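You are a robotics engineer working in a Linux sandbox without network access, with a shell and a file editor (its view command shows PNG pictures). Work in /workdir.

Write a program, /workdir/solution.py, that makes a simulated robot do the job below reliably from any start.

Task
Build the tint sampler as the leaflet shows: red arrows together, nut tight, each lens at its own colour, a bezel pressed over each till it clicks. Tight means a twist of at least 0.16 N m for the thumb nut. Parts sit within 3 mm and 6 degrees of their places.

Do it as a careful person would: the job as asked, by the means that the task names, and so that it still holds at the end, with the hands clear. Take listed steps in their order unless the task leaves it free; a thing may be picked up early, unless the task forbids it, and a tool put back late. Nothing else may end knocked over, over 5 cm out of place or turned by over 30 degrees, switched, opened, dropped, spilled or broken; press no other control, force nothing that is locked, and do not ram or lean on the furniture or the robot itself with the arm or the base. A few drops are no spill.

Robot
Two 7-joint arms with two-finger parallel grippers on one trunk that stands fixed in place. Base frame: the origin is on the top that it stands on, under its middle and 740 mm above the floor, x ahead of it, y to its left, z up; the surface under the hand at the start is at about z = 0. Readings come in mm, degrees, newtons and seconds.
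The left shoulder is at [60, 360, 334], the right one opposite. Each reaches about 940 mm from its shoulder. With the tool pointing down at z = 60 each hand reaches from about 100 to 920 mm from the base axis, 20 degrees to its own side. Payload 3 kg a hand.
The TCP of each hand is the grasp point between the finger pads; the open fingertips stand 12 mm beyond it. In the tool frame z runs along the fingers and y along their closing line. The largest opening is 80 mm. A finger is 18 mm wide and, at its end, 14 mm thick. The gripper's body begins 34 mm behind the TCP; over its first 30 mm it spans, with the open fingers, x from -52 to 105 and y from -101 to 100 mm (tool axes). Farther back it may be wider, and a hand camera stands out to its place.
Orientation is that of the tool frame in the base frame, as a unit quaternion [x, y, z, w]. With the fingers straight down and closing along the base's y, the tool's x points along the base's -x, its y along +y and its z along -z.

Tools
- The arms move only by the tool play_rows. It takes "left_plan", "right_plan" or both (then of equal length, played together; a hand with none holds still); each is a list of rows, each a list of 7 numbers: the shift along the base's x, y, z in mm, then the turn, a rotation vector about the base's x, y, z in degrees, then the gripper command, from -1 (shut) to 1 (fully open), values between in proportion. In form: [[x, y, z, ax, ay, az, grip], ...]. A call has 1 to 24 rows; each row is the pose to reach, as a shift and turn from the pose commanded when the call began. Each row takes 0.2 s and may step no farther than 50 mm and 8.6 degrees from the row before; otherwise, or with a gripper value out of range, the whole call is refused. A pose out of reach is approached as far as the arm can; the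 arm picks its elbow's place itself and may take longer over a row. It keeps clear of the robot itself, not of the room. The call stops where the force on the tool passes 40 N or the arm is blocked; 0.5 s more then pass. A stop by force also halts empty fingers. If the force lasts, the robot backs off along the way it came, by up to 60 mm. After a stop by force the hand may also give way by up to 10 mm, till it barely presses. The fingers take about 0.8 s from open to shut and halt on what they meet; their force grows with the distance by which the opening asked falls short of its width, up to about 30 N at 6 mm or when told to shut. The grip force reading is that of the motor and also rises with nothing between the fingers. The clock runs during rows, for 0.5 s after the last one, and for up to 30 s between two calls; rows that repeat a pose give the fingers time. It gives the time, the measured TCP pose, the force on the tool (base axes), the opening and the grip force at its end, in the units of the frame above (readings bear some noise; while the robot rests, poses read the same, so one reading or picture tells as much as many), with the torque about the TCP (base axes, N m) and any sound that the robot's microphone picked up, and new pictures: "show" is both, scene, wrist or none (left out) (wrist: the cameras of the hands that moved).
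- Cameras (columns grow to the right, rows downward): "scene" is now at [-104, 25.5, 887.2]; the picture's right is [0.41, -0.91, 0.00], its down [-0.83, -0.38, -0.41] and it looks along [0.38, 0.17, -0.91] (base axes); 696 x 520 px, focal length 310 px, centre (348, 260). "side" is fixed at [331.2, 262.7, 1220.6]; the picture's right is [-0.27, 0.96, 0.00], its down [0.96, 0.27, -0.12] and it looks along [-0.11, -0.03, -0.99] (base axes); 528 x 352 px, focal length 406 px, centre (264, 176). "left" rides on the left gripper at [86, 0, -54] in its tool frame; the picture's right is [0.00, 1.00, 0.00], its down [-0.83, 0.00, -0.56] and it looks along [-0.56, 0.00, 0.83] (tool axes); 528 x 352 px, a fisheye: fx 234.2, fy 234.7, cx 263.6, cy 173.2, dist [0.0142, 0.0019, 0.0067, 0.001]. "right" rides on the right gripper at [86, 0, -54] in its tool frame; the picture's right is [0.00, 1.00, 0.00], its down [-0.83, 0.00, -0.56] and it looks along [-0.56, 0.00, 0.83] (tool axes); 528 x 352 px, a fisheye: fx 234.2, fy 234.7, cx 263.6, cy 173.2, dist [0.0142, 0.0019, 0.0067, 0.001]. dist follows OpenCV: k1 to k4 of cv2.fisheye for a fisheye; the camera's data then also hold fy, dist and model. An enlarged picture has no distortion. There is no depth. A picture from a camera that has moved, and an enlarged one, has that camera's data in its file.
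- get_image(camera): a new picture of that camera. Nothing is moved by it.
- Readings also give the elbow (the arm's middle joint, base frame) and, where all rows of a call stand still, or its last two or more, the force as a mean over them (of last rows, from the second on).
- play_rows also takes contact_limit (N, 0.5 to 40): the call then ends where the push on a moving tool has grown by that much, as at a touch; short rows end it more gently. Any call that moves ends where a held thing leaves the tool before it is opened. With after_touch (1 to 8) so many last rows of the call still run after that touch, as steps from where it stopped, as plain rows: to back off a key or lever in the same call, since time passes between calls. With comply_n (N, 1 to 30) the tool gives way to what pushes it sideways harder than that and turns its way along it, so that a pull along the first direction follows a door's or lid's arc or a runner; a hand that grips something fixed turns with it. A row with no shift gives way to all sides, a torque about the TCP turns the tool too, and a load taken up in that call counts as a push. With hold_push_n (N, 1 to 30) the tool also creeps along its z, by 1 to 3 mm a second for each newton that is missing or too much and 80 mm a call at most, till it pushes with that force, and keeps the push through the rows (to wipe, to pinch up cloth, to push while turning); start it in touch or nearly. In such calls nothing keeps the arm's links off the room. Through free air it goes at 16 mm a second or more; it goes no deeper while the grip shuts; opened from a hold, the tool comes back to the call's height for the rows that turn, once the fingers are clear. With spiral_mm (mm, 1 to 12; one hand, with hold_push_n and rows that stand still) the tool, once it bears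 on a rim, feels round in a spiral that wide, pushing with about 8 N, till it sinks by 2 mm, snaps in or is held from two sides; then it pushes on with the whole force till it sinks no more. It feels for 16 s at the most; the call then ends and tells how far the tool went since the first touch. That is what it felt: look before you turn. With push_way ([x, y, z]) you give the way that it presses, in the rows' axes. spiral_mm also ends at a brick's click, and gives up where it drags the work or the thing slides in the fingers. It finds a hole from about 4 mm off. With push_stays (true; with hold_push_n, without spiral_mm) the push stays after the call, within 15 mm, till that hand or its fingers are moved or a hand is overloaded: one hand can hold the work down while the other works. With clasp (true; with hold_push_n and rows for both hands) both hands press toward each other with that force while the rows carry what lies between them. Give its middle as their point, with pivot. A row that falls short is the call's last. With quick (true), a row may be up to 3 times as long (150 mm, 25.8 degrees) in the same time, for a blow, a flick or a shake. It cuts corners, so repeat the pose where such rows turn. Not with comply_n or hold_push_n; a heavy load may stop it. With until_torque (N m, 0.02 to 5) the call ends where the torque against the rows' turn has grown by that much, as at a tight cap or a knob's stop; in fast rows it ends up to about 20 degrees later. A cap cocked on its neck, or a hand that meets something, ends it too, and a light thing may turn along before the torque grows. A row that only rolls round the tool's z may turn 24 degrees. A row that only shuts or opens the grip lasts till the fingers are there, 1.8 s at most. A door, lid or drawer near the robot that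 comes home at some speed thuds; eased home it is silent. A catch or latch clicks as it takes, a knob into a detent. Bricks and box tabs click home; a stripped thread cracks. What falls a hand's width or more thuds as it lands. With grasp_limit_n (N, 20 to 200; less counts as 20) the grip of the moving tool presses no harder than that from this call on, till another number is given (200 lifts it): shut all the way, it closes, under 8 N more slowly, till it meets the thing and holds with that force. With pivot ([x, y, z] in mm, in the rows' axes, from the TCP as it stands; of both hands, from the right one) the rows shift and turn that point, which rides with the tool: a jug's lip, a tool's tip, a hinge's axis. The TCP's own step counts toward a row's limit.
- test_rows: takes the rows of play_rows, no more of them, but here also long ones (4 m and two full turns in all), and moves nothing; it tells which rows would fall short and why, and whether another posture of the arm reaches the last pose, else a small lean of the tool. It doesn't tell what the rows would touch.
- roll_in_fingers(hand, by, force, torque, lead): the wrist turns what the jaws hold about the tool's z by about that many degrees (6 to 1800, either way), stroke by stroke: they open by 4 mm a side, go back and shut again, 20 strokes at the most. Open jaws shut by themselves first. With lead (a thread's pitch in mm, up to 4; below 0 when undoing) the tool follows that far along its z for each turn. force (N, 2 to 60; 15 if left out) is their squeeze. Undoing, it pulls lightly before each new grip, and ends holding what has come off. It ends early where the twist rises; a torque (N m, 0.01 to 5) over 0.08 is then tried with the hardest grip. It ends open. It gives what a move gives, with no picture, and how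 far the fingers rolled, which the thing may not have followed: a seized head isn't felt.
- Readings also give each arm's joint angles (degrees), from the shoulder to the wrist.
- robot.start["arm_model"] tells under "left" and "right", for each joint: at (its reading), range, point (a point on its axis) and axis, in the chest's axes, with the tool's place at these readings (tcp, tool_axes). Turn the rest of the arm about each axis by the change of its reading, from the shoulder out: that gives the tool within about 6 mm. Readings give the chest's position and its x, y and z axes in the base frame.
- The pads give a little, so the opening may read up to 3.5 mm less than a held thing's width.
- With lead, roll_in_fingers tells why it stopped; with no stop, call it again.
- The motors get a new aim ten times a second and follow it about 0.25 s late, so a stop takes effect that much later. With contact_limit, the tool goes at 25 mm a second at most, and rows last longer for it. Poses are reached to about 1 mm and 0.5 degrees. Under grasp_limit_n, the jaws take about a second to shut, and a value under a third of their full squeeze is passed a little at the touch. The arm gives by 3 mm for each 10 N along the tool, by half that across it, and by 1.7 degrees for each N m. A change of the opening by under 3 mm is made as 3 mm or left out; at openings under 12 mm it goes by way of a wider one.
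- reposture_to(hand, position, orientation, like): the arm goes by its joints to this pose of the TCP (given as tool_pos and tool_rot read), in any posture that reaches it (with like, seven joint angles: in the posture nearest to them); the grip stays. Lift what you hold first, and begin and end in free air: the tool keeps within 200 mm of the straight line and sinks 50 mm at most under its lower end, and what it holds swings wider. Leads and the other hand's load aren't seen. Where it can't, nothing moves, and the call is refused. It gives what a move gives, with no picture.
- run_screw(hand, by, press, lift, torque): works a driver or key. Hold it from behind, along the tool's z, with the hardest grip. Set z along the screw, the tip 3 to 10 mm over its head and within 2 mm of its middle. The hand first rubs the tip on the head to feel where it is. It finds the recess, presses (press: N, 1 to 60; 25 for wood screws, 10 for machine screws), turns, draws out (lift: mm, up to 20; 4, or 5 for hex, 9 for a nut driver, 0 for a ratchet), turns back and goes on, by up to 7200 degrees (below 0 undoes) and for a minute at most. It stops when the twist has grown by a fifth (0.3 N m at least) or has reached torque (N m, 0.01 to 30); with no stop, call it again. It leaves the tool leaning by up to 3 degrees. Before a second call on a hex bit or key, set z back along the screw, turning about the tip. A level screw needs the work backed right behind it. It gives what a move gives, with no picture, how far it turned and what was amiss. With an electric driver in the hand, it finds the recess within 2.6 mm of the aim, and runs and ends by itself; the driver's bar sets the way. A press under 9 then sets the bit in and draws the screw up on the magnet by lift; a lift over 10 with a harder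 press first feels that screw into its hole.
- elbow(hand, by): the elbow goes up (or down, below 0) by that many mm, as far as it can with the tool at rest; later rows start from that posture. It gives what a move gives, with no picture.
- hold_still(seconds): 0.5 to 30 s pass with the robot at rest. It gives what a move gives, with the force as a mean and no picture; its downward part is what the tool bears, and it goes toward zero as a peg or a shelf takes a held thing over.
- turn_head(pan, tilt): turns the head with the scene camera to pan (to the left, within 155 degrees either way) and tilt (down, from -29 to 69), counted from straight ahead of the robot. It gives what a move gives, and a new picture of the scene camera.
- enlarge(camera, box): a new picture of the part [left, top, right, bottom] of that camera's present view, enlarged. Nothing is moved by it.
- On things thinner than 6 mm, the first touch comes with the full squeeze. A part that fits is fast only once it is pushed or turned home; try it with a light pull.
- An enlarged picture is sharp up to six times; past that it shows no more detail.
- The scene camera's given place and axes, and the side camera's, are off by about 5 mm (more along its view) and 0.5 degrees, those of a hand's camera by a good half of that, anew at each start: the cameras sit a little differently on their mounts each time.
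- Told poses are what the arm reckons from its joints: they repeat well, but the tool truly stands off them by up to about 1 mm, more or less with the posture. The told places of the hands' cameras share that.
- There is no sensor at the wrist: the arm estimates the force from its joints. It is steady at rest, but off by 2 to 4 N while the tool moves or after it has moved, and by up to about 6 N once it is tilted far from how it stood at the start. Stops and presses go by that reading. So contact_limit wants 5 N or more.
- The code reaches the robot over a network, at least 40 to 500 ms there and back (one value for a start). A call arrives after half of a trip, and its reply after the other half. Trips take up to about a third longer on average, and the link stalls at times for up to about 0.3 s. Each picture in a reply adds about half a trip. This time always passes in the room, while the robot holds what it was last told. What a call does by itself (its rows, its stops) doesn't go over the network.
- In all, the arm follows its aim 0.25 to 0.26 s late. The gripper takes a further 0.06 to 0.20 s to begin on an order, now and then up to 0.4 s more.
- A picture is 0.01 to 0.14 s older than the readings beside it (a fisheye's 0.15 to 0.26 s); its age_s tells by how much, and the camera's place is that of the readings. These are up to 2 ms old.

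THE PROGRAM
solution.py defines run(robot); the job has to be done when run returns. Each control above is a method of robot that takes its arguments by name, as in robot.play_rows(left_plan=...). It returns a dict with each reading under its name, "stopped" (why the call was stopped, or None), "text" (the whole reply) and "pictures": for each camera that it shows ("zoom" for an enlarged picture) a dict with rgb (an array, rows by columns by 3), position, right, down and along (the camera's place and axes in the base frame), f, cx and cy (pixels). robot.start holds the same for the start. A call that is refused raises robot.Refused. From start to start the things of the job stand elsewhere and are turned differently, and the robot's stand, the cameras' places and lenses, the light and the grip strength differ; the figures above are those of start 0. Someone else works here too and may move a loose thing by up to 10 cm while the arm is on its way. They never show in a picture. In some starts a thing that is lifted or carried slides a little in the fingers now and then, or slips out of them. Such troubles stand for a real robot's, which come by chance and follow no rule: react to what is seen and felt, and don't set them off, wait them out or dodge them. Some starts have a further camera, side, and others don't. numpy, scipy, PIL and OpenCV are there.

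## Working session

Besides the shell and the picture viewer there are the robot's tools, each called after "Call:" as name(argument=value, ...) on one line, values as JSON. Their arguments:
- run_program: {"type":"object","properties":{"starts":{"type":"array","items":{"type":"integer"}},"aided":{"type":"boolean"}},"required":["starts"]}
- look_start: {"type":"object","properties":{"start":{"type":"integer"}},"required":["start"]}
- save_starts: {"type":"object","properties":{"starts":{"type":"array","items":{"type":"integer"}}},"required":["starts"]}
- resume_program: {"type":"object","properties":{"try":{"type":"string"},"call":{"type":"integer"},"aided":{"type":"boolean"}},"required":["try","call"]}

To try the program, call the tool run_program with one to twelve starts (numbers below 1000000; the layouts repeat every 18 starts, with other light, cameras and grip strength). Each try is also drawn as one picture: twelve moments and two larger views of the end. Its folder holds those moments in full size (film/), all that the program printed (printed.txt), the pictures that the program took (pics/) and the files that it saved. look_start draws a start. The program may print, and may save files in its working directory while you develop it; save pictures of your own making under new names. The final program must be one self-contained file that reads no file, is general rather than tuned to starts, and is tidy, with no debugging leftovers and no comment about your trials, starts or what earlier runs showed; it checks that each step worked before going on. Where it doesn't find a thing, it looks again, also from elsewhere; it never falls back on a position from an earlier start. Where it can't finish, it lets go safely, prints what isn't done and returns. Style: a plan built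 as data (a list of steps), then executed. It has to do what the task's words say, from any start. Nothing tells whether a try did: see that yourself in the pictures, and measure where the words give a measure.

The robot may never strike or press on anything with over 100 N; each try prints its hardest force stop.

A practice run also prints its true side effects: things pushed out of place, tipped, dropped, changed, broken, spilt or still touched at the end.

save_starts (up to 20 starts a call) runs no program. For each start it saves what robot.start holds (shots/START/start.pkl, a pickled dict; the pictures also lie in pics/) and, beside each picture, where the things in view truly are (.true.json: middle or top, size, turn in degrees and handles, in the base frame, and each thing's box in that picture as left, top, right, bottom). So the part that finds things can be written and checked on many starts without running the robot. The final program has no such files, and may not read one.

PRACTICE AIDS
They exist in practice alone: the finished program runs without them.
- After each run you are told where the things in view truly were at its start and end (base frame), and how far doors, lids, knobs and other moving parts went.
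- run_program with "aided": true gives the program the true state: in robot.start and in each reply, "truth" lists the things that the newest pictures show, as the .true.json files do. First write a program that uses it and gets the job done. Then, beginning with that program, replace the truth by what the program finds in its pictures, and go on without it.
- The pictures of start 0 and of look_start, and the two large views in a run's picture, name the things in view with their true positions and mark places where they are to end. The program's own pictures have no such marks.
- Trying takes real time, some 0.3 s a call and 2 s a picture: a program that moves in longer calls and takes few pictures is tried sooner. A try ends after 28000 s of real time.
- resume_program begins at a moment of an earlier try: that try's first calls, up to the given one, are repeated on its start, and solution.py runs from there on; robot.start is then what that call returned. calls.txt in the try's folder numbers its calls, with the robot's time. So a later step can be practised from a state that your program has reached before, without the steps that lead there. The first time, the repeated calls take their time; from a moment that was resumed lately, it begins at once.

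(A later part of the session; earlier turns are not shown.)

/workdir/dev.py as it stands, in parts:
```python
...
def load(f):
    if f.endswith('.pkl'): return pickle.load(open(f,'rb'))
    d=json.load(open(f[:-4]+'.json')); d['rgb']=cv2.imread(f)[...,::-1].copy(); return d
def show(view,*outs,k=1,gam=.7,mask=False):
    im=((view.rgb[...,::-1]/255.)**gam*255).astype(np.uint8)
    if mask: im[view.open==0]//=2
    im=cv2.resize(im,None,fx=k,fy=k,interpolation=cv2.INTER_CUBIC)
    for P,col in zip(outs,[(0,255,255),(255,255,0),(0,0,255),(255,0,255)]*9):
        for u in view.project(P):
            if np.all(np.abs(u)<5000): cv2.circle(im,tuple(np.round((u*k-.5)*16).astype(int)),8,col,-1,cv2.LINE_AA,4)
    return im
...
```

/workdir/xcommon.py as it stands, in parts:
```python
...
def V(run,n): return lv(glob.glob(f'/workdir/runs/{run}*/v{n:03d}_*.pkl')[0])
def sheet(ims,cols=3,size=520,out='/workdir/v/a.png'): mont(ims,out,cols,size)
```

```bash
cd /workdir; cat src/e_arm.py src/f_hand.py
```

```text
# ---------------------------------------------------------------- the arms

TIP = 11.5  # from the grasp point to the fingertips
FULL_OPENING = 80.0
HOVER = 90.0  # the height of the grasp point from which a hand goes straight down
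ROW_SHIFT, ROW_TURN, ROW_ROLL, ROWS = 40.0, 8.0, 23.0, 24
STRETCHED, FOLDED = 35.0, 172.0  # the elbow's readings at which the arm is nearly straight and nearly shut


def spin(axis, degrees):
    """Rotation matrices about one axis by each of the angles."""
    cross = np.cross(np.eye(3), axis)
    a = np.radians(degrees)[:, None, None]
    return np.eye(3) + np.sin(a) * cross + (1 - np.cos(a)) * (cross @ cross)


def angle_between(a, b):
    return np.arccos(np.clip(unit(a) @ unit(b), -1, 1))


class Chain:
    """An arm's kinematics, for many postures at once.

    The wrist sits to one side of the tool's axis. Its swing round that axis, which is 0 with the wrist
    between the tool and the shoulder, picks one of the postures that reach a pose.
    """

    def __init__(self, model, chest):
        self.zero, self.range = np.array(model["at"]), np.array(model["range"])
        self.range[3] = STRETCHED, FOLDED
        self.points = chest(model["point"])
        self.axes = unit(np.array(model["axis"]) @ chest.R.T)
        self.tool = chest @ Pose(model["tcp"], Rotation.from_matrix(np.transpose(model["tool_axes"])).as_matrix())
        self.shoulder, _, upper_end, elbow, wrist = self.points[:5]
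        down = self.tool.R[:, 2]
        self.drop = (self.tool.p - wrist) @ down
        aside = self.tool.p - wrist - self.drop * down
        self.offset = np.linalg.norm(aside)
        self.bones = np.linalg.norm([elbow - self.shoulder, wrist - elbow], axis=1)
        hinge = np.cross(upper_end - self.shoulder, elbow - upper_end)
        senses = np.array([UP, hinge, upper_end - self.shoulder, hinge, wrist - elbow, np.cross(aside, down), down])
        self.directions = np.vstack([self.axes * np.sign(dot(self.axes, senses)), self.tool.R[:, 0]])
        self.bends = angle_between(self.directions[2], elbow - self.shoulder), \
            angle_between(self.directions[4], wrist - elbow)

    def forward(self, postures):
        """The joints' points and directions, and the tool's place and axes."""
        R, p = np.tile(np.eye(3), (len(postures), 1, 1)), np.zeros((len(postures), 3))
        points, directions = [], []
        for point, axis, direction, change in zip(self.points, self.axes, self.directions, (postures - self.zero).T):
            points.append(R @ point + p)
            directions.append(R @ direction)
            R = R @ spin(axis, change)
            p = points[-1] - R @ point
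        return np.stack(points, 1), np.stack(directions, 1), R @ self.tool.p + p, R @ self.tool.R

    def solve(self, places, yaws, swings=0.0, flips=1.0, lean=0.0):
        """The postures that point the tool down at these places; NaN where there is none.

        A flip of -1 gives the same place of the elbow with the shoulder turned the other way round.
        """
        places, yaws, swings = np.broadcast_arrays(np.atleast_2d(places), np.c_[yaws], np.c_[swings])
        tool = tool_axes(yaws[:, 0], lean)
        down = tool[:, :, 2]
        flange = places - self.drop * down - self.shoulder
        across = unit(np.cross(heading(bearing(flange) + swings[:, 0]), down))
        span = flange - self.offset * np.cross(down, across)
        length, along = np.linalg.norm(span, axis=1, keepdims=True), unit(span)
        upper, lower = self.bones
        with np.errstate(invalid="ignore", divide="ignore"):
            rise = np.arccos((upper ** 2 + length ** 2 - lower ** 2) / (2 * upper * length)) + self.bends[0]
            fall = np.arccos((lower ** 2 + length ** 2 - upper ** 2) / (2 * lower * length)) + self.bends[1]
            side = unit(across - dot(across, along) * along)
            out = dot(along, across) / np.tan(fall) / dot(side, across)
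            top = np.cross(along, side)
            elbow = out * side + np.sqrt(1 - out ** 2) * top * np.sign(top[:, 2:])
        upper_arm, hinge = np.cos(rise) * along + np.sin(rise) * elbow, np.cross(elbow, along)
        pitch = unit(np.cross(UP, upper_arm))
        wanted = [pitch * np.sign(dot(pitch, hinge)) * np.c_[flips], upper_arm, hinge,
                  np.cos(fall) * along - np.sin(fall) * elbow, across, down, tool[:, :, 0]]
        R, changes = np.tile(np.eye(3), (len(places), 1, 1)), []
        for axis, direction, want in zip(self.axes, self.directions[1:], wanted):
            have = R @ direction
            changes.append(np.degrees(np.arctan2(dot(R @ axis, np.cross(have, want)), dot(have, want)))[:, 0])
            R = R @ spin(axis, changes[-1])
        middle = self.range.mean(1)
        return middle + wrap(self.zero + np.transpose(changes) - middle)

    def slack(self, postures):
        """How far the tightest joint is from its end; joints that turn far in a short move count for less.

        With the elbow out to one side, the forearm meets the shoulder before the elbow is shut.
        """
        above, below = postures - self.range[:, 0], self.range[:, 1] - postures
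        below[:, 3] = 2 * (below[:, 3] - 7 * np.sin(np.radians(postures[:, 2])) ** 4)
        return np.nan_to_num(np.minimum(above, below) / [5, 2, 5, 1, 2, 1, 2], nan=-90.0).min(1)


# ---------------------------------------------------------------- the hands

MOUNT = Pose([86.2, 0.0, -53.8], turn([0, -34.22, 0]) @ [[0, -1, 0], [1, 0, 0], [0, 0, 1]])
SHUT = 0.0
# A parked arm points outward, with its shoulder's housing turned out of the other hand's way.
BERTH = np.array([-135.0, 14.0, 48.0, 106.0, -11.0, 64.0, -84.0])


class Setback(Exception):
    """Something went wrong that another try may mend."""


class Refusal(Setback):
    """The robot would not do a call; nothing has moved."""


class Link:
    """The robot, with its newest readings and the number of snaps that it has heard."""

    def __init__(self, robot):
        self.robot, self.readings, self.snaps = robot, robot.start, 0

    def __call__(self, control, **arguments):
        try:
            reply = getattr(self.robot, control)(**arguments)
        except self.robot.Refused as refusal:
            raise Refusal(f"{control} was refused: {refusal}") from None
        if "left_tool_pos" in reply:
            self.readings = reply
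        self.snaps += "snap" in str(reply.get("heard"))
        return reply

    def enlarged(self, name, whole, pixels):
        """An enlarged view of the square round these pixels of a camera's whole view."""
        low, high = np.clip(pixels.min(0), 0, whole.size), np.clip(pixels.max(0), 0, whole.size)
        half = np.clip((high - low).max() / 2, whole.size[0] / 12, whole.size[1] / 2)
        middle = np.clip((low + high) / 2, half, whole.size - half)
        box = [int(round(edge)) for edge in (*(middle - half), *(middle + half))]
        return View(self("enlarge", camera=name, box=box)["pictures"]["zoom"], whole.camera)


def pad_shape(width):
    """The borders of the black finger pads, in the tool frame."""
    borders = [([8.64, 9.33, -6.0], [8.64, 9.33, 7.5]), ([7.0, 8.25, -6.55], [-7.5, 8.25, -6.55]),
               ([8.64, 2.5, 8.5], [8.64, 7.5, 8.5]), ([-8.64, 2.5, -6.55], [-8.64, 7.5, -6.55])]
    edges = [line(*(np.add(ends, [0, width / 2, 0]) * [1, side, 1])) for ends in borders for side in (-1, 1)]
    return Shape(joined(edges), [], width / 2, 0.0)


class Hand:
    """One arm with its gripper and camera. Its aim is the pose that the tool would take in free air."""

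    def __init__(self, link, side):
        start = link.robot.start
        self.link, self.side, self.lens = link, side, start["pictures"][side]
        self.chain = Chain(start["arm_model"][side], Pose(start["chest position"], np.transpose(start["chest axes"])))
        self.outward = np.sign(self.chain.shoulder[1])
        self.berth = self.chain.forward(BERTH[None])[2][0]
        self.mount, self.aim, self.opening, self.lean = MOUNT, self.pose, FULL_OPENING, 0.0
        self.load = self.hold = None  # the thing in the fingers, and its pose in the tool frame

    def reading(self, name):
        return np.array(self.link.readings[f"{self.side}_{name}"], float)

    @property
    def pose(self):
        return Pose(self.reading("tool_pos"), Rotation.from_quat(self.reading("tool_rot")).as_matrix())

    @property
    def yaw(self):
        return self.pose.yaw + 180

    @property
    def posture(self):
        return self.reading("joint angles")

    @property
    def width(self):
        return float(self.reading("width"))

    @property
    def parked(self):
        return apart(self.pose.p, self.berth) < 20

    def at(self, place):
        """The tool at a place, turned as it is now."""
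        return Pose(place, tool_axes(self.yaw, self.lean))

    def play(self, poses, **options):
        """Plays one row for each pose."""
        grip = 2 * self.opening / FULL_OPENING - 1
        rows = [[*(pose.p - self.aim.p), *turn_of(pose.R @ self.aim.R.T), grip] for pose in poses]
        reply = self.link("play_rows", **{f"{self.side}_plan": np.round(rows, 3).tolist()}, **options)
        self.aim = self.pose if reply["stopped"] else poses[-1]
        return reply

    def way(self, goal, step=ROW_SHIFT, start=None):
        """Poses along the straight way to the goal."""
        start = start or self.aim
        shift, spin_by = goal.p - start.p, turn_of(goal.R @ start.R.T)
        count = int(max(np.linalg.norm(shift) / step, np.linalg.norm(spin_by) / ROW_TURN)) + 1
        return [start.turned(spin_by * share).shifted(shift * share) for share in np.arange(1, count + 1) / count]

    def move(self, goal, step=ROW_SHIFT, **options):
        """Goes straight to a pose in free air."""
        for _ in range(3):
            rows = self.way(goal, step) + [goal]
            for first in range(0, len(rows), ROWS):
                stopped = self.play(rows[first:first + ROWS], **options)["stopped"]
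                if stopped:
                    raise Setback(f"the {self.side} hand stopped: {stopped}")
            self.aim = self.pose
            if np.linalg.norm(self.aim.p - goal.p) < 1.0:
                return
        if np.linalg.norm(self.aim.p - goal.p) > 3.0:
            raise Setback(f"the {self.side} hand fell short of its goal")

    def lower(self, goal, feel=25.0):
        """Goes down to a pose, feeling its way over the last stretch; False if it met something."""
        if self.aim.p[2] > goal.p[2] + feel + 3:
            self.move(goal.shifted(feel * UP))
        return not self.play(self.way(goal, 5.0) + [goal], contact_limit=7)["stopped"]

    def rise(self, height=HOVER):
        if self.pose.p[2] < height - 3:
            self.move(Pose([*self.pose.p[:2], height], self.pose.R))

    def rock_down(self, goal, high, low):
        """Goes from one height over a pose to another, rocking so that a held part finds its way in.

        Returns how far above the pose the tool ends.
        """
        rocks = 4.0 * np.sin(0.4 * np.pi * np.arange(21)) * (0.6 if self.load.kind == "wheel" else 1.0)
        rows = [goal.turned(rock * UP).shifted(z * UP) for rock, z in zip(rocks, np.linspace(high, low, len(rocks)))]
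        self.play(rows, contact_limit=16)
        return self.pose.p[2] - goal.p[2]

    def screw(self, angle, pitch=PITCH, step=ROW_ROLL, **options):
        """Turns clockwise, and sinks as a thread of this pitch does."""
        turns = np.linspace(0, angle, int(angle / step) + 2)[1:]
        return self.play([self.aim.turned(-by * UP).shifted(-pitch * by / 360 * UP) for by in turns], **options)

    def grip(self, opening):
        if opening != self.opening:
            self.opening = opening
            self.play([self.aim])

    def take_posture(self, posture, splits=3):
        """Goes by the joints to a posture; in shorter legs if the robot refuses the whole way."""
        points, _, place, axes = self.chain.forward(posture[None])
        try:
            reply = self.link("reposture_to", hand=self.side, position=place[0].tolist(), like=posture.tolist(),
                              orientation=Rotation.from_matrix(axes[0]).as_quat().tolist())
        except Refusal:
            if not splits:
                raise
            self.take_posture((self.posture + posture) / 2, splits - 1)
            return self.take_posture(posture, splits - 1)
        self.aim = self.pose
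        if reply["stopped"] or np.linalg.norm(self.reading("elbow") - points[0, 3]) > 60:
            raise Setback(f"the {self.side} arm did not reach its posture: {reply['stopped']}")

    def look(self, points=None):
        """The camera's view, enlarged round the points if there are any, with the hand masked."""
        tool = self.pose
        if points is None:
            view = View(self.link("get_image", camera=self.side)["pictures"][self.side], tool @ self.mount)
        else:
            whole = View(self.lens, tool @ self.mount)
            view = self.link.enlarged(self.side, whole, whole.project(points))
        for side in (-1, 1):
            outward = np.array([1, side, 1])
            pad = grid([-9.5, 9.5], self.width / 2 + np.array([-0.5, 15.0]), [-7.0, 10.0])
            root = grid([-12.0, 12.0], self.width / 2 + np.array([10.0, 30.0]), [-36.0])
            view.hide(tool(pad * outward))
            view.hide(tool(np.vstack([pad[pad[:, 2] < 0], root]) * outward))
        for y in range(-120, 120, 20):
            view.hide(tool(grid([-25.0, 25.0], [y, y + 20], [-32.0, -60.0])))
        return view

    def calibrate(self):
        """Finds where the camera truly sits from its picture of the open fingers."""
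        shape, whole = pad_shape(self.width), View(self.lens, MOUNT)
        view = self.link.enlarged(self.side, whole, whole.project(1.2 * shape.outline.points))
        fit = view.locate(shape, Pose([0, 0, 0]), np.array([3.0, 3.0, 3.0, 0.05, 0.05, 0.05]))
        if fit.support > 0.6:
            self.mount = fit.pose.inverse() @ MOUNT
        return fit.support > 0.6
```

```bash
cd /workdir; cat src/g_room.py; cat ed.py tr.sh dev.py xcommon.py t30.py
```

```text
# ---------------------------------------------------------------- keeping clear

ALL_YAWS = np.arange(0.0, 360.0, 15.0)
SWINGS = [-150, -135, -120, -45, -30, 0, 30, 45, 120, 135, 150]
LEANS = (15, 20)  # so far the tool may lean to reach a part that lies close to a pedestal
BINS, BINS_TOP, WALL = 110.0, 220.0, 200.0  # the bins and the bench's back wall begin so far behind the leaflet
SHYNESS = 45.0  # the robot refuses to bring one arm nearer than this to the other
# The head's mast and an arm's pedestal as posts: x, y, radius, top. The pedestal includes the robot's own margin.
MAST = [(0, 0, 55, 105), (38, 0, 34, 105), (-10, 0, 32, 300), (-50, 0, 50, 900)]
PEDESTAL = np.array([(-60, 0, 96, 125), (-80, 0, 85, 140), (0, 0, 98, 334)])
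# The gripper, its camera and the wrist as balls in the tool frame: x, y, z, radius.
GRIPPER = np.vstack([grid([-18, 22], [-89, -45, 0, 45, 89], [-46, -85], [13]), grid([0], [0], [-135, -200, -255], [48]),
                     [[-36, 0, -56, 17], [36, 0, -56, 22], [62, 0, -56, 20], [86, 0, -58, 24]]])
FINGER = np.vstack([grid([-5, 5], [4, 10], [7.5], [4.5]), [[0, 8, -6, 11], [0, 17, -24, 14]]])

Stance = namedtuple("Stance", "merit posture hand")


def best_of(options):
    return max(options, key=lambda option: option[0])


def tool_balls(opening, load=None, hold=None):
    """Balls round the hand and what it holds, in the tool frame."""
    finger = FINGER + [0, opening / 2, 0, 0]
    balls = [GRIPPER, finger, finger * [1, -1, 1, 1]]
    if load:
        rim = (SHAPES[load].radius - 5) * heading(np.arange(0, 360, 15 if load == "wheel" else 60)) + 5 * UP
        balls.append(np.column_stack([hold(rim), np.full(len(rim), 5.0)]))
    return np.vstack(balls)


def arm_balls(chain, postures, tool):
    """Balls round an arm, as centres and radii: one set for the upper arm and one for all beyond the elbow."""
    points, directions, place, axes = chain.forward(postures)
    shoulder, upper_end, elbow, wrist = (points[:, joint] for joint in (0, 2, 3, 4))
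    upper = [shoulder + share * (upper_end - shoulder) for share in (0.3, 0.55, 0.8)]
    upper += [joint + side * 62 * directions[:, k] for joint, k in ((shoulder, 1), (elbow, 3)) for side in (-1, 1)]
    fore = [wrist - back * directions[:, 4] for back in (0, 80, 160, 240)]
    fore += [wrist + side * 45 * directions[:, 5] for side in (-1, 1)]
    hand = tool[:, :3] @ axes.transpose(0, 2, 1) + place[:, None]
    return (np.stack(upper, 1), np.full(len(upper), 60.0)), \
        (np.concatenate([np.stack(fore, 1), hand], 1), np.concatenate([np.full(len(fore), 50.0), tool[:, 3]]))


def gap(these, those):
    """The least distance between two sets of balls, for each posture."""
    return (np.linalg.norm(these[0][:, :, None] - those[0][:, None], axis=-1) - these[1][:, None] - those[1]).min((1, 2))


class Room:
    """What stands on the table, and postures and routes that keep the arms clear of it."""

    def __init__(self, hands):
        self.hands, self.things, self.leaflet = hands, [], None
        self.failures = []  # the postures at both ends of each move that an arm did not make
        self.snags = []  # places where a finger met something unseen
        self.whim, self.chance = 0.0, np.random.default_rng(0)  # after setbacks, a whim varies the stances and the margins

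    def other(self, hand):
        return next(other for other in self.hands if other is not hand)

    def posts(self):
        """Upright cylinders round all that is in the way: x, y, radius, top."""
        held = [hand.load for hand in self.hands]
        table = (0, 0, 5000, 0 if self.leaflet else LEAFLET_HEIGHT)
        standing = [post for thing in self.things if thing.pose and thing not in held for post in thing.posts]
        pedestals = [post + [*hand.chain.shoulder[:2], -20 * self.whim, 0] for hand in self.hands for post in PEDESTAL]
        return np.array([table, *MAST, *pedestals, *self.snags, *standing], float)

    def clearance(self, hand, postures, tool, posts):
        """How far the arm keeps from everything, for each posture."""
        upper, outer = arm_balls(hand.chain, postures, tool)
        centres, radii = outer
        aside = apart(centres[:, :, None], posts) - posts[:, 2]
        above = centres[:, :, None, 2] - posts[:, 3]
        distance = np.where((aside > 0) & (above > 0), np.hypot(aside, above), np.maximum(aside, above)).min(2)
        if self.leaflet:
            x, y, z = np.moveaxis(self.leaflet.inverse()(centres), -1, 0)
            face = (z * LEAFLET_DEPTH - x * LEAFLET_HEIGHT) / np.hypot(LEAFLET_DEPTH, LEAFLET_HEIGHT)
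            outside = np.max([face, -x, np.abs(y) - LEAFLET_WIDTH / 2, z - LEAFLET_HEIGHT], 0)
            rear = self.leaflet.p[0] + np.where((y > 0) & (z < BINS_TOP), BINS, WALL)
            distance = np.min([distance, outside - 8, rear - centres[..., 0]], 0)
        own = upper[0][:, :5], upper[1][:5]
        parked = arm_balls(self.other(hand).chain, BERTH[None], GRIPPER)[0]
        return np.min([(distance - radii).min(1), gap(outer, own), gap(outer, parked) - SHYNESS], 0)

    def failed(self, hand, goals, start=None):
        """How often an arm has failed to get to postures like these, or to get there from one like the start."""
        def like(these, that):
            return np.abs(these - that)[..., :6].max(-1) < 10

        return sum(like(goals, b) * (start is None or like(start, a)) for who, a, b in self.failures if who is hand)

    def merits(self, hand, place, opening, yaws, lean=0.0):
        """For each yaw and each way to hold the arm, the posture over a place and its merit for going down there.

        The merit grows with the slack of the joints and with the clearance, and is negative where there is none.
        """
        posts, tool = self.posts(), tool_balls(opening)
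        posts = posts[(apart(posts, place) > posts[:, 2]) & (apart(posts, place) < posts[:, 2] + 330)]
        yaw, swing, flip = grid(yaws, SWINGS, [1, -1]).T
        high, low = (hand.chain.solve([*place[:2], z], yaw, swing, flip, lean) for z in (HOVER, place[2]))
        slack = np.minimum(hand.chain.slack(high), hand.chain.slack(low))
        merit, fit = np.full(len(yaw), -100.0), slack > (2.0 if lean else 3.5)
        if fit.any():
            clear = np.minimum(*(self.clearance(hand, postures[fit], tool, posts) for postures in (high, low)))
            ease = np.minimum(slack[fit], 15) + 0.3 * np.minimum(clear, 30) + np.minimum(clear, 8)
            ease -= 0.3 * np.abs(swing[fit]) ** 0.5 + 2.0 * (flip[fit] < 0)
            ease *= 1 - self.whim * self.chance.random(fit.sum())
            merit[fit] = np.where(clear > 1, np.maximum(ease, 0.1) * 0.2 ** self.failed(hand, high[fit]), clear - 2)
        merit -= 3e-4 * np.nan_to_num(np.abs(high - hand.posture).max(1)) * merit.clip(0)
        return merit.reshape(len(yaws), -1), high.reshape(len(yaws), -1, 7)

    def stances(self, hand, place, opening, yaws=ALL_YAWS, lean=0.0):
        """The best stance over a place for each yaw."""
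        merits, postures = self.merits(hand, place, opening, yaws, lean)
        return [Stance(merits[k, best], postures[k, best], hand) for k, best in enumerate(merits.argmax(1))]

    def swivel(self, hand, place, opening):
        """The stance over a place from which the hand can turn clockwise for long, and that angle."""
        merits, postures = self.merits(hand, place, opening, ALL_YAWS)
        ahead = np.minimum.accumulate([np.roll(merits, k, 0) for k in range(len(ALL_YAWS) - 1)])
        scores = ahead * np.linspace(0, 1, len(ahead))[:, None, None]
        steps, *start = np.unravel_index(scores.argmax(), scores.shape)
        return Stance(scores.max(), postures[tuple(start)], hand), ALL_YAWS[steps]

    def route(self, hand, goal, margin):
        """Postures up to the goal, between which the arm can go straight by its joints; None if there are none."""
        chain, start, posts = hand.chain, hand.posture, self.posts()
        tool = tool_balls(hand.width, hand.load and hand.load.kind, hand.hold)
        at_ends = self.clearance(hand, np.array([start, goal]), tool, posts)

        def free(a, b):
            shares = np.linspace(0, 1, 4 + int(np.abs(b - a).max() / 4))[:, None]
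            postures = a + shares * (b - a)
            places = chain.forward(postures)[2]
            strays = np.linalg.norm(places - places[0] - shares * (places[-1] - places[0]), axis=1).max()
            if strays > 160 or places[:, 2].min() < min(places[0, 2], places[-1, 2]) - 35 or self.failed(hand, b, a):
                return False
            from_ends = np.abs(postures[:, None] - [start, goal]).max(2)
            needed = np.minimum((at_ends - 4 + 0.02 * margin * from_ends).min(1), margin)
            return (self.clearance(hand, postures, tool, posts) > needed).all()

        def cost(*postures):
            """A short way is best, and a low one with a load."""
            height = chain.forward(np.array(postures))[2][:, 2].max() if hand.load else 0.0
            return np.linalg.norm(np.diff(postures, axis=0), axis=1).sum() + 0.7 * height

        if free(start, goal):
            return [goal]
        ends = chain.forward(np.array([start, goal]))[2] - chain.shoulder
        reaches = [min(*apart(ends), 230), 260, 340, 420, 560]
        share, reach, height, swing = grid(np.linspace(0, 1, 5), reaches, [130, 200, 320], SWINGS).T
        places = reach[:, None] * heading(np.interp(share, [0, 1], bearing(ends))) + chain.shoulder * [1, 1, 0]
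        vias = chain.solve(places + height[:, None] * UP, 0.0, swing)
        vias[:, 6] = np.interp(share, [0, 1], [start[6], goal[6]])
        vias = vias[(chain.slack(vias) > 3.5) & (self.failed(hand, vias) == 0)]
        vias = sorted(vias[self.clearance(hand, vias, tool, posts) > margin], key=lambda via: cost(start, via, goal))
        firsts, lasts = [], []
        for via in vias:
            first, last = free(start, via), free(via, goal)
            if first and last:
                return [via, goal]
            firsts += [via] * int(first)
            lasts += [via] * int(last)
        pairs = sorted(((a, b) for a in firsts[:40] for b in lasts[:40]), key=lambda pair: cost(start, *pair, goal))
        return next(([a, b, goal] for a, b in pairs if free(a, b)), None)

    def go(self, hand, goal):
        """Takes an arm to a posture. A move that fails is kept in mind, and avoided from then on."""
        if np.abs(goal - hand.posture).max() < 0.5:
            return
        route = self.route(hand, goal, 25.0) or self.route(hand, goal, 10.0)
        for posture in route or [goal]:
            self.failures.append((hand, hand.posture, posture))
            if not route:
                raise Setback(f"there is no clear route for the {hand.side} arm")
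            hand.take_posture(posture)
            self.failures.pop()

    def park(self, hand):
        """Puts an arm away at its own side."""
        if not hand.parked:
            self.go(hand, BERTH)

    def travel(self, stance):
        """Takes one arm to a stance, with the other one out of the way."""
        if stance.merit <= 0:
            raise Setback(f"the {stance.hand.side} hand has no room there")
        self.park(self.other(stance.hand))
        self.go(stance.hand, stance.posture)
        stance.hand.lean = min((0, *LEANS), key=lambda lean: abs(lean - stance.hand.pose.tilt))
        return stance.hand


def sub(p,*pairs):
    p='/workdir/'+p; s=open(p).read()
    for a,b in pairs:
        assert s.count(a)==1,(p,a,s.count(a)); s=s.replace(a,b)
    open(p,'w').write(s)
def cut(p,start,end,new):
    p='/workdir/'+p; s=open(p).read(); a=s.index(start); b=s.index(end,a+1) if end else len(s)
    open(p,'w').write(s[:a]+new+s[b:])
#!/bin/bash
# tr.sh run from to [exclude]
awk -v a=$2 -v b=$3 '$1+0>=a && $1+0<=b' runs/$1*/trace.txt | grep -v "${4:-look v}" | sed 's/ yaw -\?0.0 tilt 0.0//; s/np.float64(\([0-9.]\{3\}\)[0-9]*)/\1/; s/; the commanded.*//; s/  */ /g; s/\(\[[0-9.]*, [0-9.]*, [0-9.]*\),[0-9., ]*\]/\1..]/' | cut -c1-${W:-170}
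import pickle, json, glob, os
from mont import mont
for _f in sorted(glob.glob('/workdir/src/[a-y]_*.py')): exec(compile(open(_f).read(),_f,'exec'))
def load(f):
    if f.endswith('.pkl'): return pickle.load(open(f,'rb'))
    d=json.load(open(f[:-4]+'.json')); d['rgb']=cv2.imread(f)[...,::-1].copy(); return d
def show(view,*outs,k=1,gam=.7,mask=False):
    im=((view.rgb[...,::-1]/255.)**gam*255).astype(np.uint8)
    if mask: im[view.open==0]//=2
    im=cv2.resize(im,None,fx=k,fy=k,interpolation=cv2.INTER_CUBIC)
    for P,col in zip(outs,[(0,255,255),(255,255,0),(0,0,255),(255,0,255)]*9):
        for u in view.project(P):
            if np.all(np.abs(u)<5000): cv2.circle(im,tuple(np.round((u*k-.5)*16).astype(int)),8,col,-1,cv2.LINE_AA,4)
    return im
np.set_printoptions(precision=2,suppress=True,linewidth=160)
import sys; sys.path.insert(0,'/workdir')
from dev import *
def snap(name,view,*outs,**k):
    cv2.imwrite(name+'.png',show(view,*outs,**k)); keep(name,view)
def keep(name,view):
    d=dict(view.__dict__); d['rgb']=d['rgb'].astype(np.uint8); pickle.dump(d,open(name+'.pkl','wb'))
def lv(f):
    v=View.__new__(View); v.__dict__=pickle.load(open(f,'rb')); v.rgb=v.rgb.astype(np.float32); return v
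def pf(tag,f): print(tag,f.pose.p,'yaw %.2f'%f.pose.yaw,'tilt',f.pose.R[:2,2]*57.3,'sup %.2f'%f.support)
def st(h,tag,r=None):
    r=r or {}; extra={k:v for k,v in r.items() if not k.startswith(('left','right','chest','head','stopped','stops so')) and k not in('text','pictures','time_s','truth') and v is not None}
    print(tag,'t',h.link.readings['time_s'],'at',h.pose.p,'e',h.pose.p-h.aim.p,'F',h.reading('wrist_force'),'Tz',h.reading('wrist_torque')[2],'w',h.width,extra or '',(r.get('stopped') or '')[:75])
def resumed(robot,start):
    s=pickle.load(open(f'/workdir/shots/{start%18}/start.pkl','rb'))
    class R:
        def __getattr__(self,n): return getattr(robot,n)
    r=R(); r.start=s; link=Link(r); L=Hand(link,'left'); R_=Hand(link,'right')
    link('hold_still',seconds=.5)
    for h in(L,R_): h.aim=h.pose; h.opening=h.width if h.reading('grip_force')<10 else 0
    return link,L,R_
def go(h,p,yaw,swing=0):
    q=h.chain.solve(np.array(p,float),yaw,swing)[0]; t=h.link.readings['time_s']; q0=h.posture
    try: h.take_posture(q); print('go',p,yaw,swing,'dt %.1f'%(h.link.readings['time_s']-t),'q',h.posture.round(),'err',np.abs(h.posture-q).max().round(1),(h.pose.p-p).round(1))
    except Setback as e: print('FAIL',p,yaw,swing,q,e)
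def lv(f):
    v=View.__new__(View); v.__dict__=pickle.load(open(f,'rb')); v.rgb=v.rgb.astype(np.float32)
    if isinstance(v.camera,tuple): v.camera=Pose(*v.camera)
    return v
def V(run,n): return lv(glob.glob(f'/workdir/runs/{run}*/v{n:03d}_*.pkl')[0])
def sheet(ims,cols=3,size=520,out='/workdir/v/a.png'): mont(ims,out,cols,size)
exec(open('xcommon.py').read())
import re,collections
rows=[]
for tr in sorted(glob.glob('runs/0[34]*/trace.txt')):
    if tr<'runs/035': continue
    for l in open(tr):
        m=re.search(r'sight (\w+) lens \[([^\]]*)\] yaw (\S+) tilt (\S+) .* (v\d+_lens)',l)
        if not m: continue
        p=np.array(m[2].split(),float); v=lv(os.path.dirname(tr)+'/'+m[5]+'.pkl')
        c=ring_colour(v,level(p),20*np.array([.65,.75,.85]),4.5)
        px=v.rgb[v.open>0]; g=px.min(1); w=np.median(px[g>np.percentile(g,85)],0)
        rows.append((m[1],tr[5:-10],p[2],float(m[4]),c,w))
pickle.dump(rows,open('v/lenscol.pkl','wb'))
for name in TINTS:
    R=[r for r in rows if r[0]==name and 17<r[2]<24]
    C=np.array([r[4]/r[5] for r in R]); U=np.array([unlikeness([r[4]/r[5]],TINTS)[0] for r in R]); U0=np.array([unlikeness([r[4]],TINTS)[0] for r in R]); k=list(TINTS).index(name)
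    print(name,len(R),'wb',np.median(C,0),'own max %.4f'%U[:,k].max(),'wrong',(U.argmin(1)!=k).sum(),'| raw wrong',(U0.argmin(1)!=k).sum(),'own max %.4f'%U0[:,k].max())
    if name in('grey','brown'): print('   R/B wb',np.sort(C[:,0]/C[:,2]).round(2),'\n   raw',np.sort([r[4][0]/r[4][2] for r in R]).round(2))
for r in rows:
    if not 17<r[2]<24: print(r[:4],r[4].round(),r[5].round())
```

```bash
cd /workdir; cat > t31.py <<'E'
import pickle, numpy as np
np.set_printoptions(precision=2,suppress=True)
rows=pickle.load(open('v/lenscol.pkl','rb'))
for r in rows:
    if r[0] in('grey','brown') and 17<r[2]<24:
        c=r[4]/r[5]; rb=c[0]/c[2]
        if (r[0]=='grey')!=(rb<1.12): print(r[:4],r[4],r[5],rb)
E
python t31.py; ls runs | tail -40; cat build.py; ls shots; ls shots/0 shots/0/pics
```

```text
('brown', '038_start72', np.float64(21.0), 0.0) [133.67 131.13 127.02] [200. 195. 186.] 0.97870505
('grey', '038_start72', np.float64(21.04), 0.0) [119.53  93.86  75.83] [180. 176. 165.] 1.4448379
('brown', '041_start99', np.float64(21.52), 0.0) [96.71 98.59 98.5 ] [161. 162. 157.] 0.95745885
024_start2
025_start38
026_start38
027_start38
028_start38
029_start38
030_start38
031_start38
032_start38
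033_start38
034_start38
035_start56
036_start54
036_start60
036_start62
036_start63
036_start64
036_start71
037_start2
037_start3
037_start4
037_start5
037_start6
037_start7
038_start72
038_start78
038_start80
038_start81
038_start82
038_start89
039_start9
040_start9
041_start73
041_start76
041_start83
041_start84
041_start85
041_start86
041_start87
041_start99
import glob,sys
files=sorted(glob.glob('/workdir/src/[a-y]_*.py'))
text=''.join(open(f).read().rstrip('\n')+'\n\n\n' for f in files).rstrip('\n')+'\n'
if 'final' not in sys.argv: text+=open('/workdir/src/z_debug.py').read()
for extra in sys.argv[1:]:
    if extra.endswith('.py'): text+=open(extra).read()
open('/workdir/solution.py','w').write(text); compile(text,'solution.py','exec'); print(len(text.splitlines()),'lines')
0
1
10
11
12
13
14
15
16
17
2
3
4
5
6
7
8
9
shots/0:
pics
start.pkl

shots/0/pics:
000_left.json
000_left.png
000_left.true.json
000_right.json
000_right.png
000_right.true.json
000_scene.json
000_scene.png
000_scene.true.json
000_side.json
000_side.png
000_side.true.json
```

```bash
cd /workdir; W=400 ./tr.sh 038_start72 0 60 | head -30; ls runs/038_start72/pics | head -40; grep -n "sight \(brown\|grey\)" runs/038_start72/trace.txt | cut -c1-200; cat lay.py; python - <<'E'
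import json
t=json.load(open('/workdir/shots/0/pics/000_scene.true.json'))
print(type(t)); 
for x in (t if isinstance(t,list) else t.get('things',t)): print(x)
E
```

```text
 0.0 == STEP get the hands ready call 0
 18.5 calibrate True [ 90.73 1.01 -59.56]
 18.5 calibrate True [ 89.19 2.2 -56.97]
 18.5 == STEP put the wheel on the foot, arrows together call 10
 20.5 round {'foot': [0.87], 'nut': [0.77], 'bezel': [0.85, 0.84, 0.83..], 'lens': [0.89, 0.89, 0.81, 0.8, 0.76, 0.76, 0.74, 0.73]}
 30.9 travel left merit 1.0 [430. 640. 400.] yaw 210 [ -36. -17. -2. 127. -0. 70. -187.]
 30.9 round {'foot': [0.87], 'wheel': [0.71], 'nut': [0.77], 'bezel': [0.85, 0.84, 0.83..], 'lens': [0.89, 0.89, 0.81, 0.8, 0.76, 0.76, 0.74, 0.67]}
 30.9 survey [('foot', 281.0, 235.0), ('wheel', 211.0, 590.0), ('nut', 433.0, 392.0), ('bezel', 66.0, 224.0), ('bezel', 550.0, -156.0), ('bezel', 95.0, 71.0), ('bezel', 232.0, -273.0), ('bezel', 391.0, -237.0), ('bezel', 415.0, -25.0), ('bezel', 337.0, 57.0), ('bezel', 409.0, -115.0), ('yellow lens', 166.0, 38.0), ('orange lens', 246.0, -176.0), ('brown lens', 238.0, -26.0), ('grey lens', 172.0, -
 41.9 travel left merit 23.1 [281. 234. 91.] yaw 65 [ 78. 15. -58. 154. -144. -22. -128.]
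 41.9 sight foot [289.93 230.72 0.01] yaw -180.0 tilt 0.0 was [281.13 234.62 -0.27] [1.0] v001_foot
 45.6 travel left merit 21.5 [210. 590. 90.] yaw 240 [ -10. 18. -57. 150. -140. -25. -43.]
 46.8 sight wheel [210.16 590.95 0.56] yaw 51.2 tilt 0.0 was [210.52 590.42 0.01] [0.75, 0.76, 0.75] v002_wheel
 58.6 travel left merit 22.2 [290. 230. 90.] yaw 9 [ 72. 15. -52. 152. -147. -23. -181.]
 58.6 hold [-0.1 -0.01 19.31] tilt 0.1 sup 0.86 w 33.2
000_left.json
000_left.png
000_right.json
000_right.png
000_scene.json
000_scene.png
000_side.json
000_side.png
012_zoom.json
012_zoom.png
013_zoom.json
013_zoom.png
014_scene.json
014_scene.png
015_zoom.json
015_zoom.png
016_zoom.json
016_zoom.png
017_zoom.json
017_zoom.png
018_zoom.json
018_zoom.png
019_zoom.json
019_zoom.png
020_zoom.json
020_zoom.png
021_zoom.json
021_zoom.png
022_zoom.json
022_zoom.png
024_zoom.json
024_zoom.png
026_left.json
026_left.png
027_zoom.json
027_zoom.png
029_zoom.json
029_zoom.png
030_zoom.json
030_zoom.png
112: 369.5   sight brown lens [246.1  -30.37  21.  ] yaw 0.0 tilt 0.0 was [244.7  -28.44  20.  ] [0.96, 0.97, 0.95] v024_lens
123: 395.5   sight grey lens [ 179.73 -105.75   21.04] yaw -0.0 tilt 0.0 was [ 180.1  -105.37   20.  ] [0.98, 0.98, 0.97] v027_lens
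import json,glob,numpy as np
def layout(i):
    T={}
    for f in glob.glob(f'/workdir/shots/{i%18}/pics/*.true.json'):
        for t in json.load(open(f))['things']:
            T[(t['name'],tuple(t['centre']))]=t
    out={}
    for (n,c),t in T.items(): out.setdefault(n.split()[-2] if 'disc' in n else ('bezel' if 'bezel' in n else n.split()[-1]),[]).append((*c,t['yaw']))
    return {k:np.array(v) for k,v in out.items()}
if __name__=='__main__':
  for i in range(18):
    L=layout(i); f=lambda a:'(%d,%d)'%tuple(a[:2])
    l=L['lens']
    print(i,'foot',f(L['foot'][0]),int(L['foot'][0][3]),'wheel',f(L['wheel'][0]) if 'wheel' in L else None,int(L['wheel'][0][3]) if 'wheel' in L else '','nut',f(L['nut'][0]) if 'nut' in L else None,'lens x%d..%d y%d..%d'%(l[:,0].min(),l[:,0].max(),l[:,1].min(),l[:,1].max()),'bez',' '.join(f(b) for b in L['bezel']))
<class 'dict'>
{'name': 'sampler foot', 'centre': [290.0, 230.0, 29.0], 'size': [252.0, 252.0, 57.0], 'yaw': -90.0, 'tilt': 0, 'foot_top_z': [0.0, 57.0], 'box': [300, 212, 381, 286]}
{'name': 'lens wheel', 'centre': [211.0, 591.0, 12.0], 'size': [226.0, 226.0, 24.0], 'yaw': 141.0, 'tilt': 0, 'foot_top_z': [0.0, 24.0], 'box': [238, 199, 265, 228]}
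{'name': 'tinted lens disc', 'centre': [246.0, -30.0, 23.0], 'size': [40.0, 40.0, 6.0], 'yaw': -88.0, 'tilt': 0, 'foot_top_z': [20.0, 26.0], 'box': [408, 284, 422, 297]}
{'name': 'tinted lens disc', 'centre': [180.0, -105.0, 23.0], 'size': [40.0, 40.0, 6.0], 'yaw': -90.0, 'tilt': 0, 'foot_top_z': [20.0, 26.0], 'box': [425, 314, 440, 329]}
{'name': 'tinted lens disc', 'centre': [253.0, -179.0, 23.0], 'size': [40.0, 40.0, 6.0], 'yaw': -91.0, 'tilt': 0, 'foot_top_z': [20.0, 26.0], 'box': [458, 302, 473, 316]}
{'name': 'tinted lens disc', 'centre': [174.0, 32.0, 23.0], 'size': [40.0, 40.0, 6.0], 'yaw': -85.0, 'tilt': 0, 'foot_top_z': [20.0, 26.0], 'box': [379, 297, 393, 311]}
{'name': 'tinted lens disc', 'centre': [180.0, -182.0, 23.0], 'size': [40.0, 40.0, 6.0], 'yaw': -93.0, 'tilt': 0, 'foot_top_z': [20.0, 26.0], 'box': [452, 326, 467, 340]}
{'name': 'tinted lens disc', 'centre': [253.0, -105.0, 23.0], 'size': [40.0, 40.0, 6.0], 'yaw': -90.0, 'tilt': 0, 'foot_top_z': [20.0, 26.0], 'box': [434, 291, 448, 305]}
{'name': 'tinted lens disc', 'centre': [185.0, -39.0, 23.0], 'size': [40.0, 40.0, 6.0], 'yaw': -85.0, 'tilt': 0, 'foot_top_z': [20.0, 26.0], 'box': [404, 303, 418, 317]}
{'name': 'tinted lens disc', 'centre': [247.0, 43.0, 23.0], 'size': [40.0, 40.0, 6.0], 'yaw': -94.0, 'tilt': 0, 'foot_top_z': [20.0, 26.0], 'box': [385, 274, 399, 287]}
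{'name': 'thumb nut', 'centre': [442.0, 387.0, 8.0], 'size': [30.0, 30.0, 15.0], 'yaw': 170.0, 'tilt': 0, 'foot_top_z': [0.0, 15.0], 'box': [313, 190, 322, 199]}
{'name': 'bezel ring', 'centre': [74.0, 219.0, 5.0], 'size': [53.0, 53.0, 9.0], 'yaw': 114.0, 'tilt': 0, 'foot_top_z': [0.0, 9.0], 'box': [304, 301, 322, 320]}
{'name': 'bezel ring', 'centre': [424.0, -31.0, 5.0], 'size': [53.0, 53.0, 9.0], 'yaw': -93.0, 'tilt': 0, 'foot_top_z': [0.0, 9.0], 'box': [424, 236, 441, 252]}
{'name': 'bezel ring', 'centre': [103.0, 67.0, 5.0], 'size': [53.0, 53.0, 9.0], 'yaw': 49.0, 'tilt': 0, 'foot_top_z': [0.0, 9.0], 'box': [356, 313, 374, 332]}
{'name': 'bezel ring', 'centre': [399.0, -243.0, 5.0], 'size': [53.0, 53.0, 9.0], 'yaw': 168.0, 'tilt': 0, 'foot_top_z': [0.0, 9.0], 'box': [488, 268, 507, 285]}
{'name': 'bezel ring', 'centre': [417.0, -120.0, 5.0], 'size': [53.0, 53.0, 9.0], 'yaw': 24.0, 'tilt': 0, 'foot_top_z': [0.0, 9.0], 'box': [450, 248, 468, 264]}
```

```bash
cd /workdir; cat mont.py; python - <<'E'
exec(open('xcommon.py').read())
ims=[cv2.imread(f'runs/038_start72/pics/{n}.png') for n in ['014_scene','018_zoom','021_zoom','026_left','027_zoom','029_zoom','030_zoom']]
ims+=[show(V('038_start72',24)),show(V('038_start72',27))]
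sheet(ims,3,500)
E
```

```text
import sys,cv2,numpy as np
def mont(files,out,cols=2,size=None,label=True):
    ims=[cv2.imread(f) if isinstance(f,str) else f for f in files]
    if size: ims=[cv2.resize(i,None,fx=size/max(i.shape[:2]),fy=size/max(i.shape[:2]),interpolation=cv2.INTER_AREA if size<max(i.shape[:2]) else cv2.INTER_CUBIC) for i in ims]
    h=max(i.shape[0] for i in ims); w=max(i.shape[1] for i in ims)
    rows=(len(ims)+cols-1)//cols
    M=np.zeros((rows*h,cols*w,3),np.uint8)
    for k,i in enumerate(ims):
        y,x=k//cols*h,k%cols*w
        M[y:y+i.shape[0],x:x+i.shape[1]]=i
        if label and isinstance(files[k],str): cv2.putText(M,files[k].split('/')[-1][:-4],(x+3,y+12),0,0.42,(0,255,255),1)
    cv2.imwrite(out,M)
if __name__=='__main__':
    mont(sys.argv[4:],sys.argv[1],int(sys.argv[2]),int(sys.argv[3]) or None)
```

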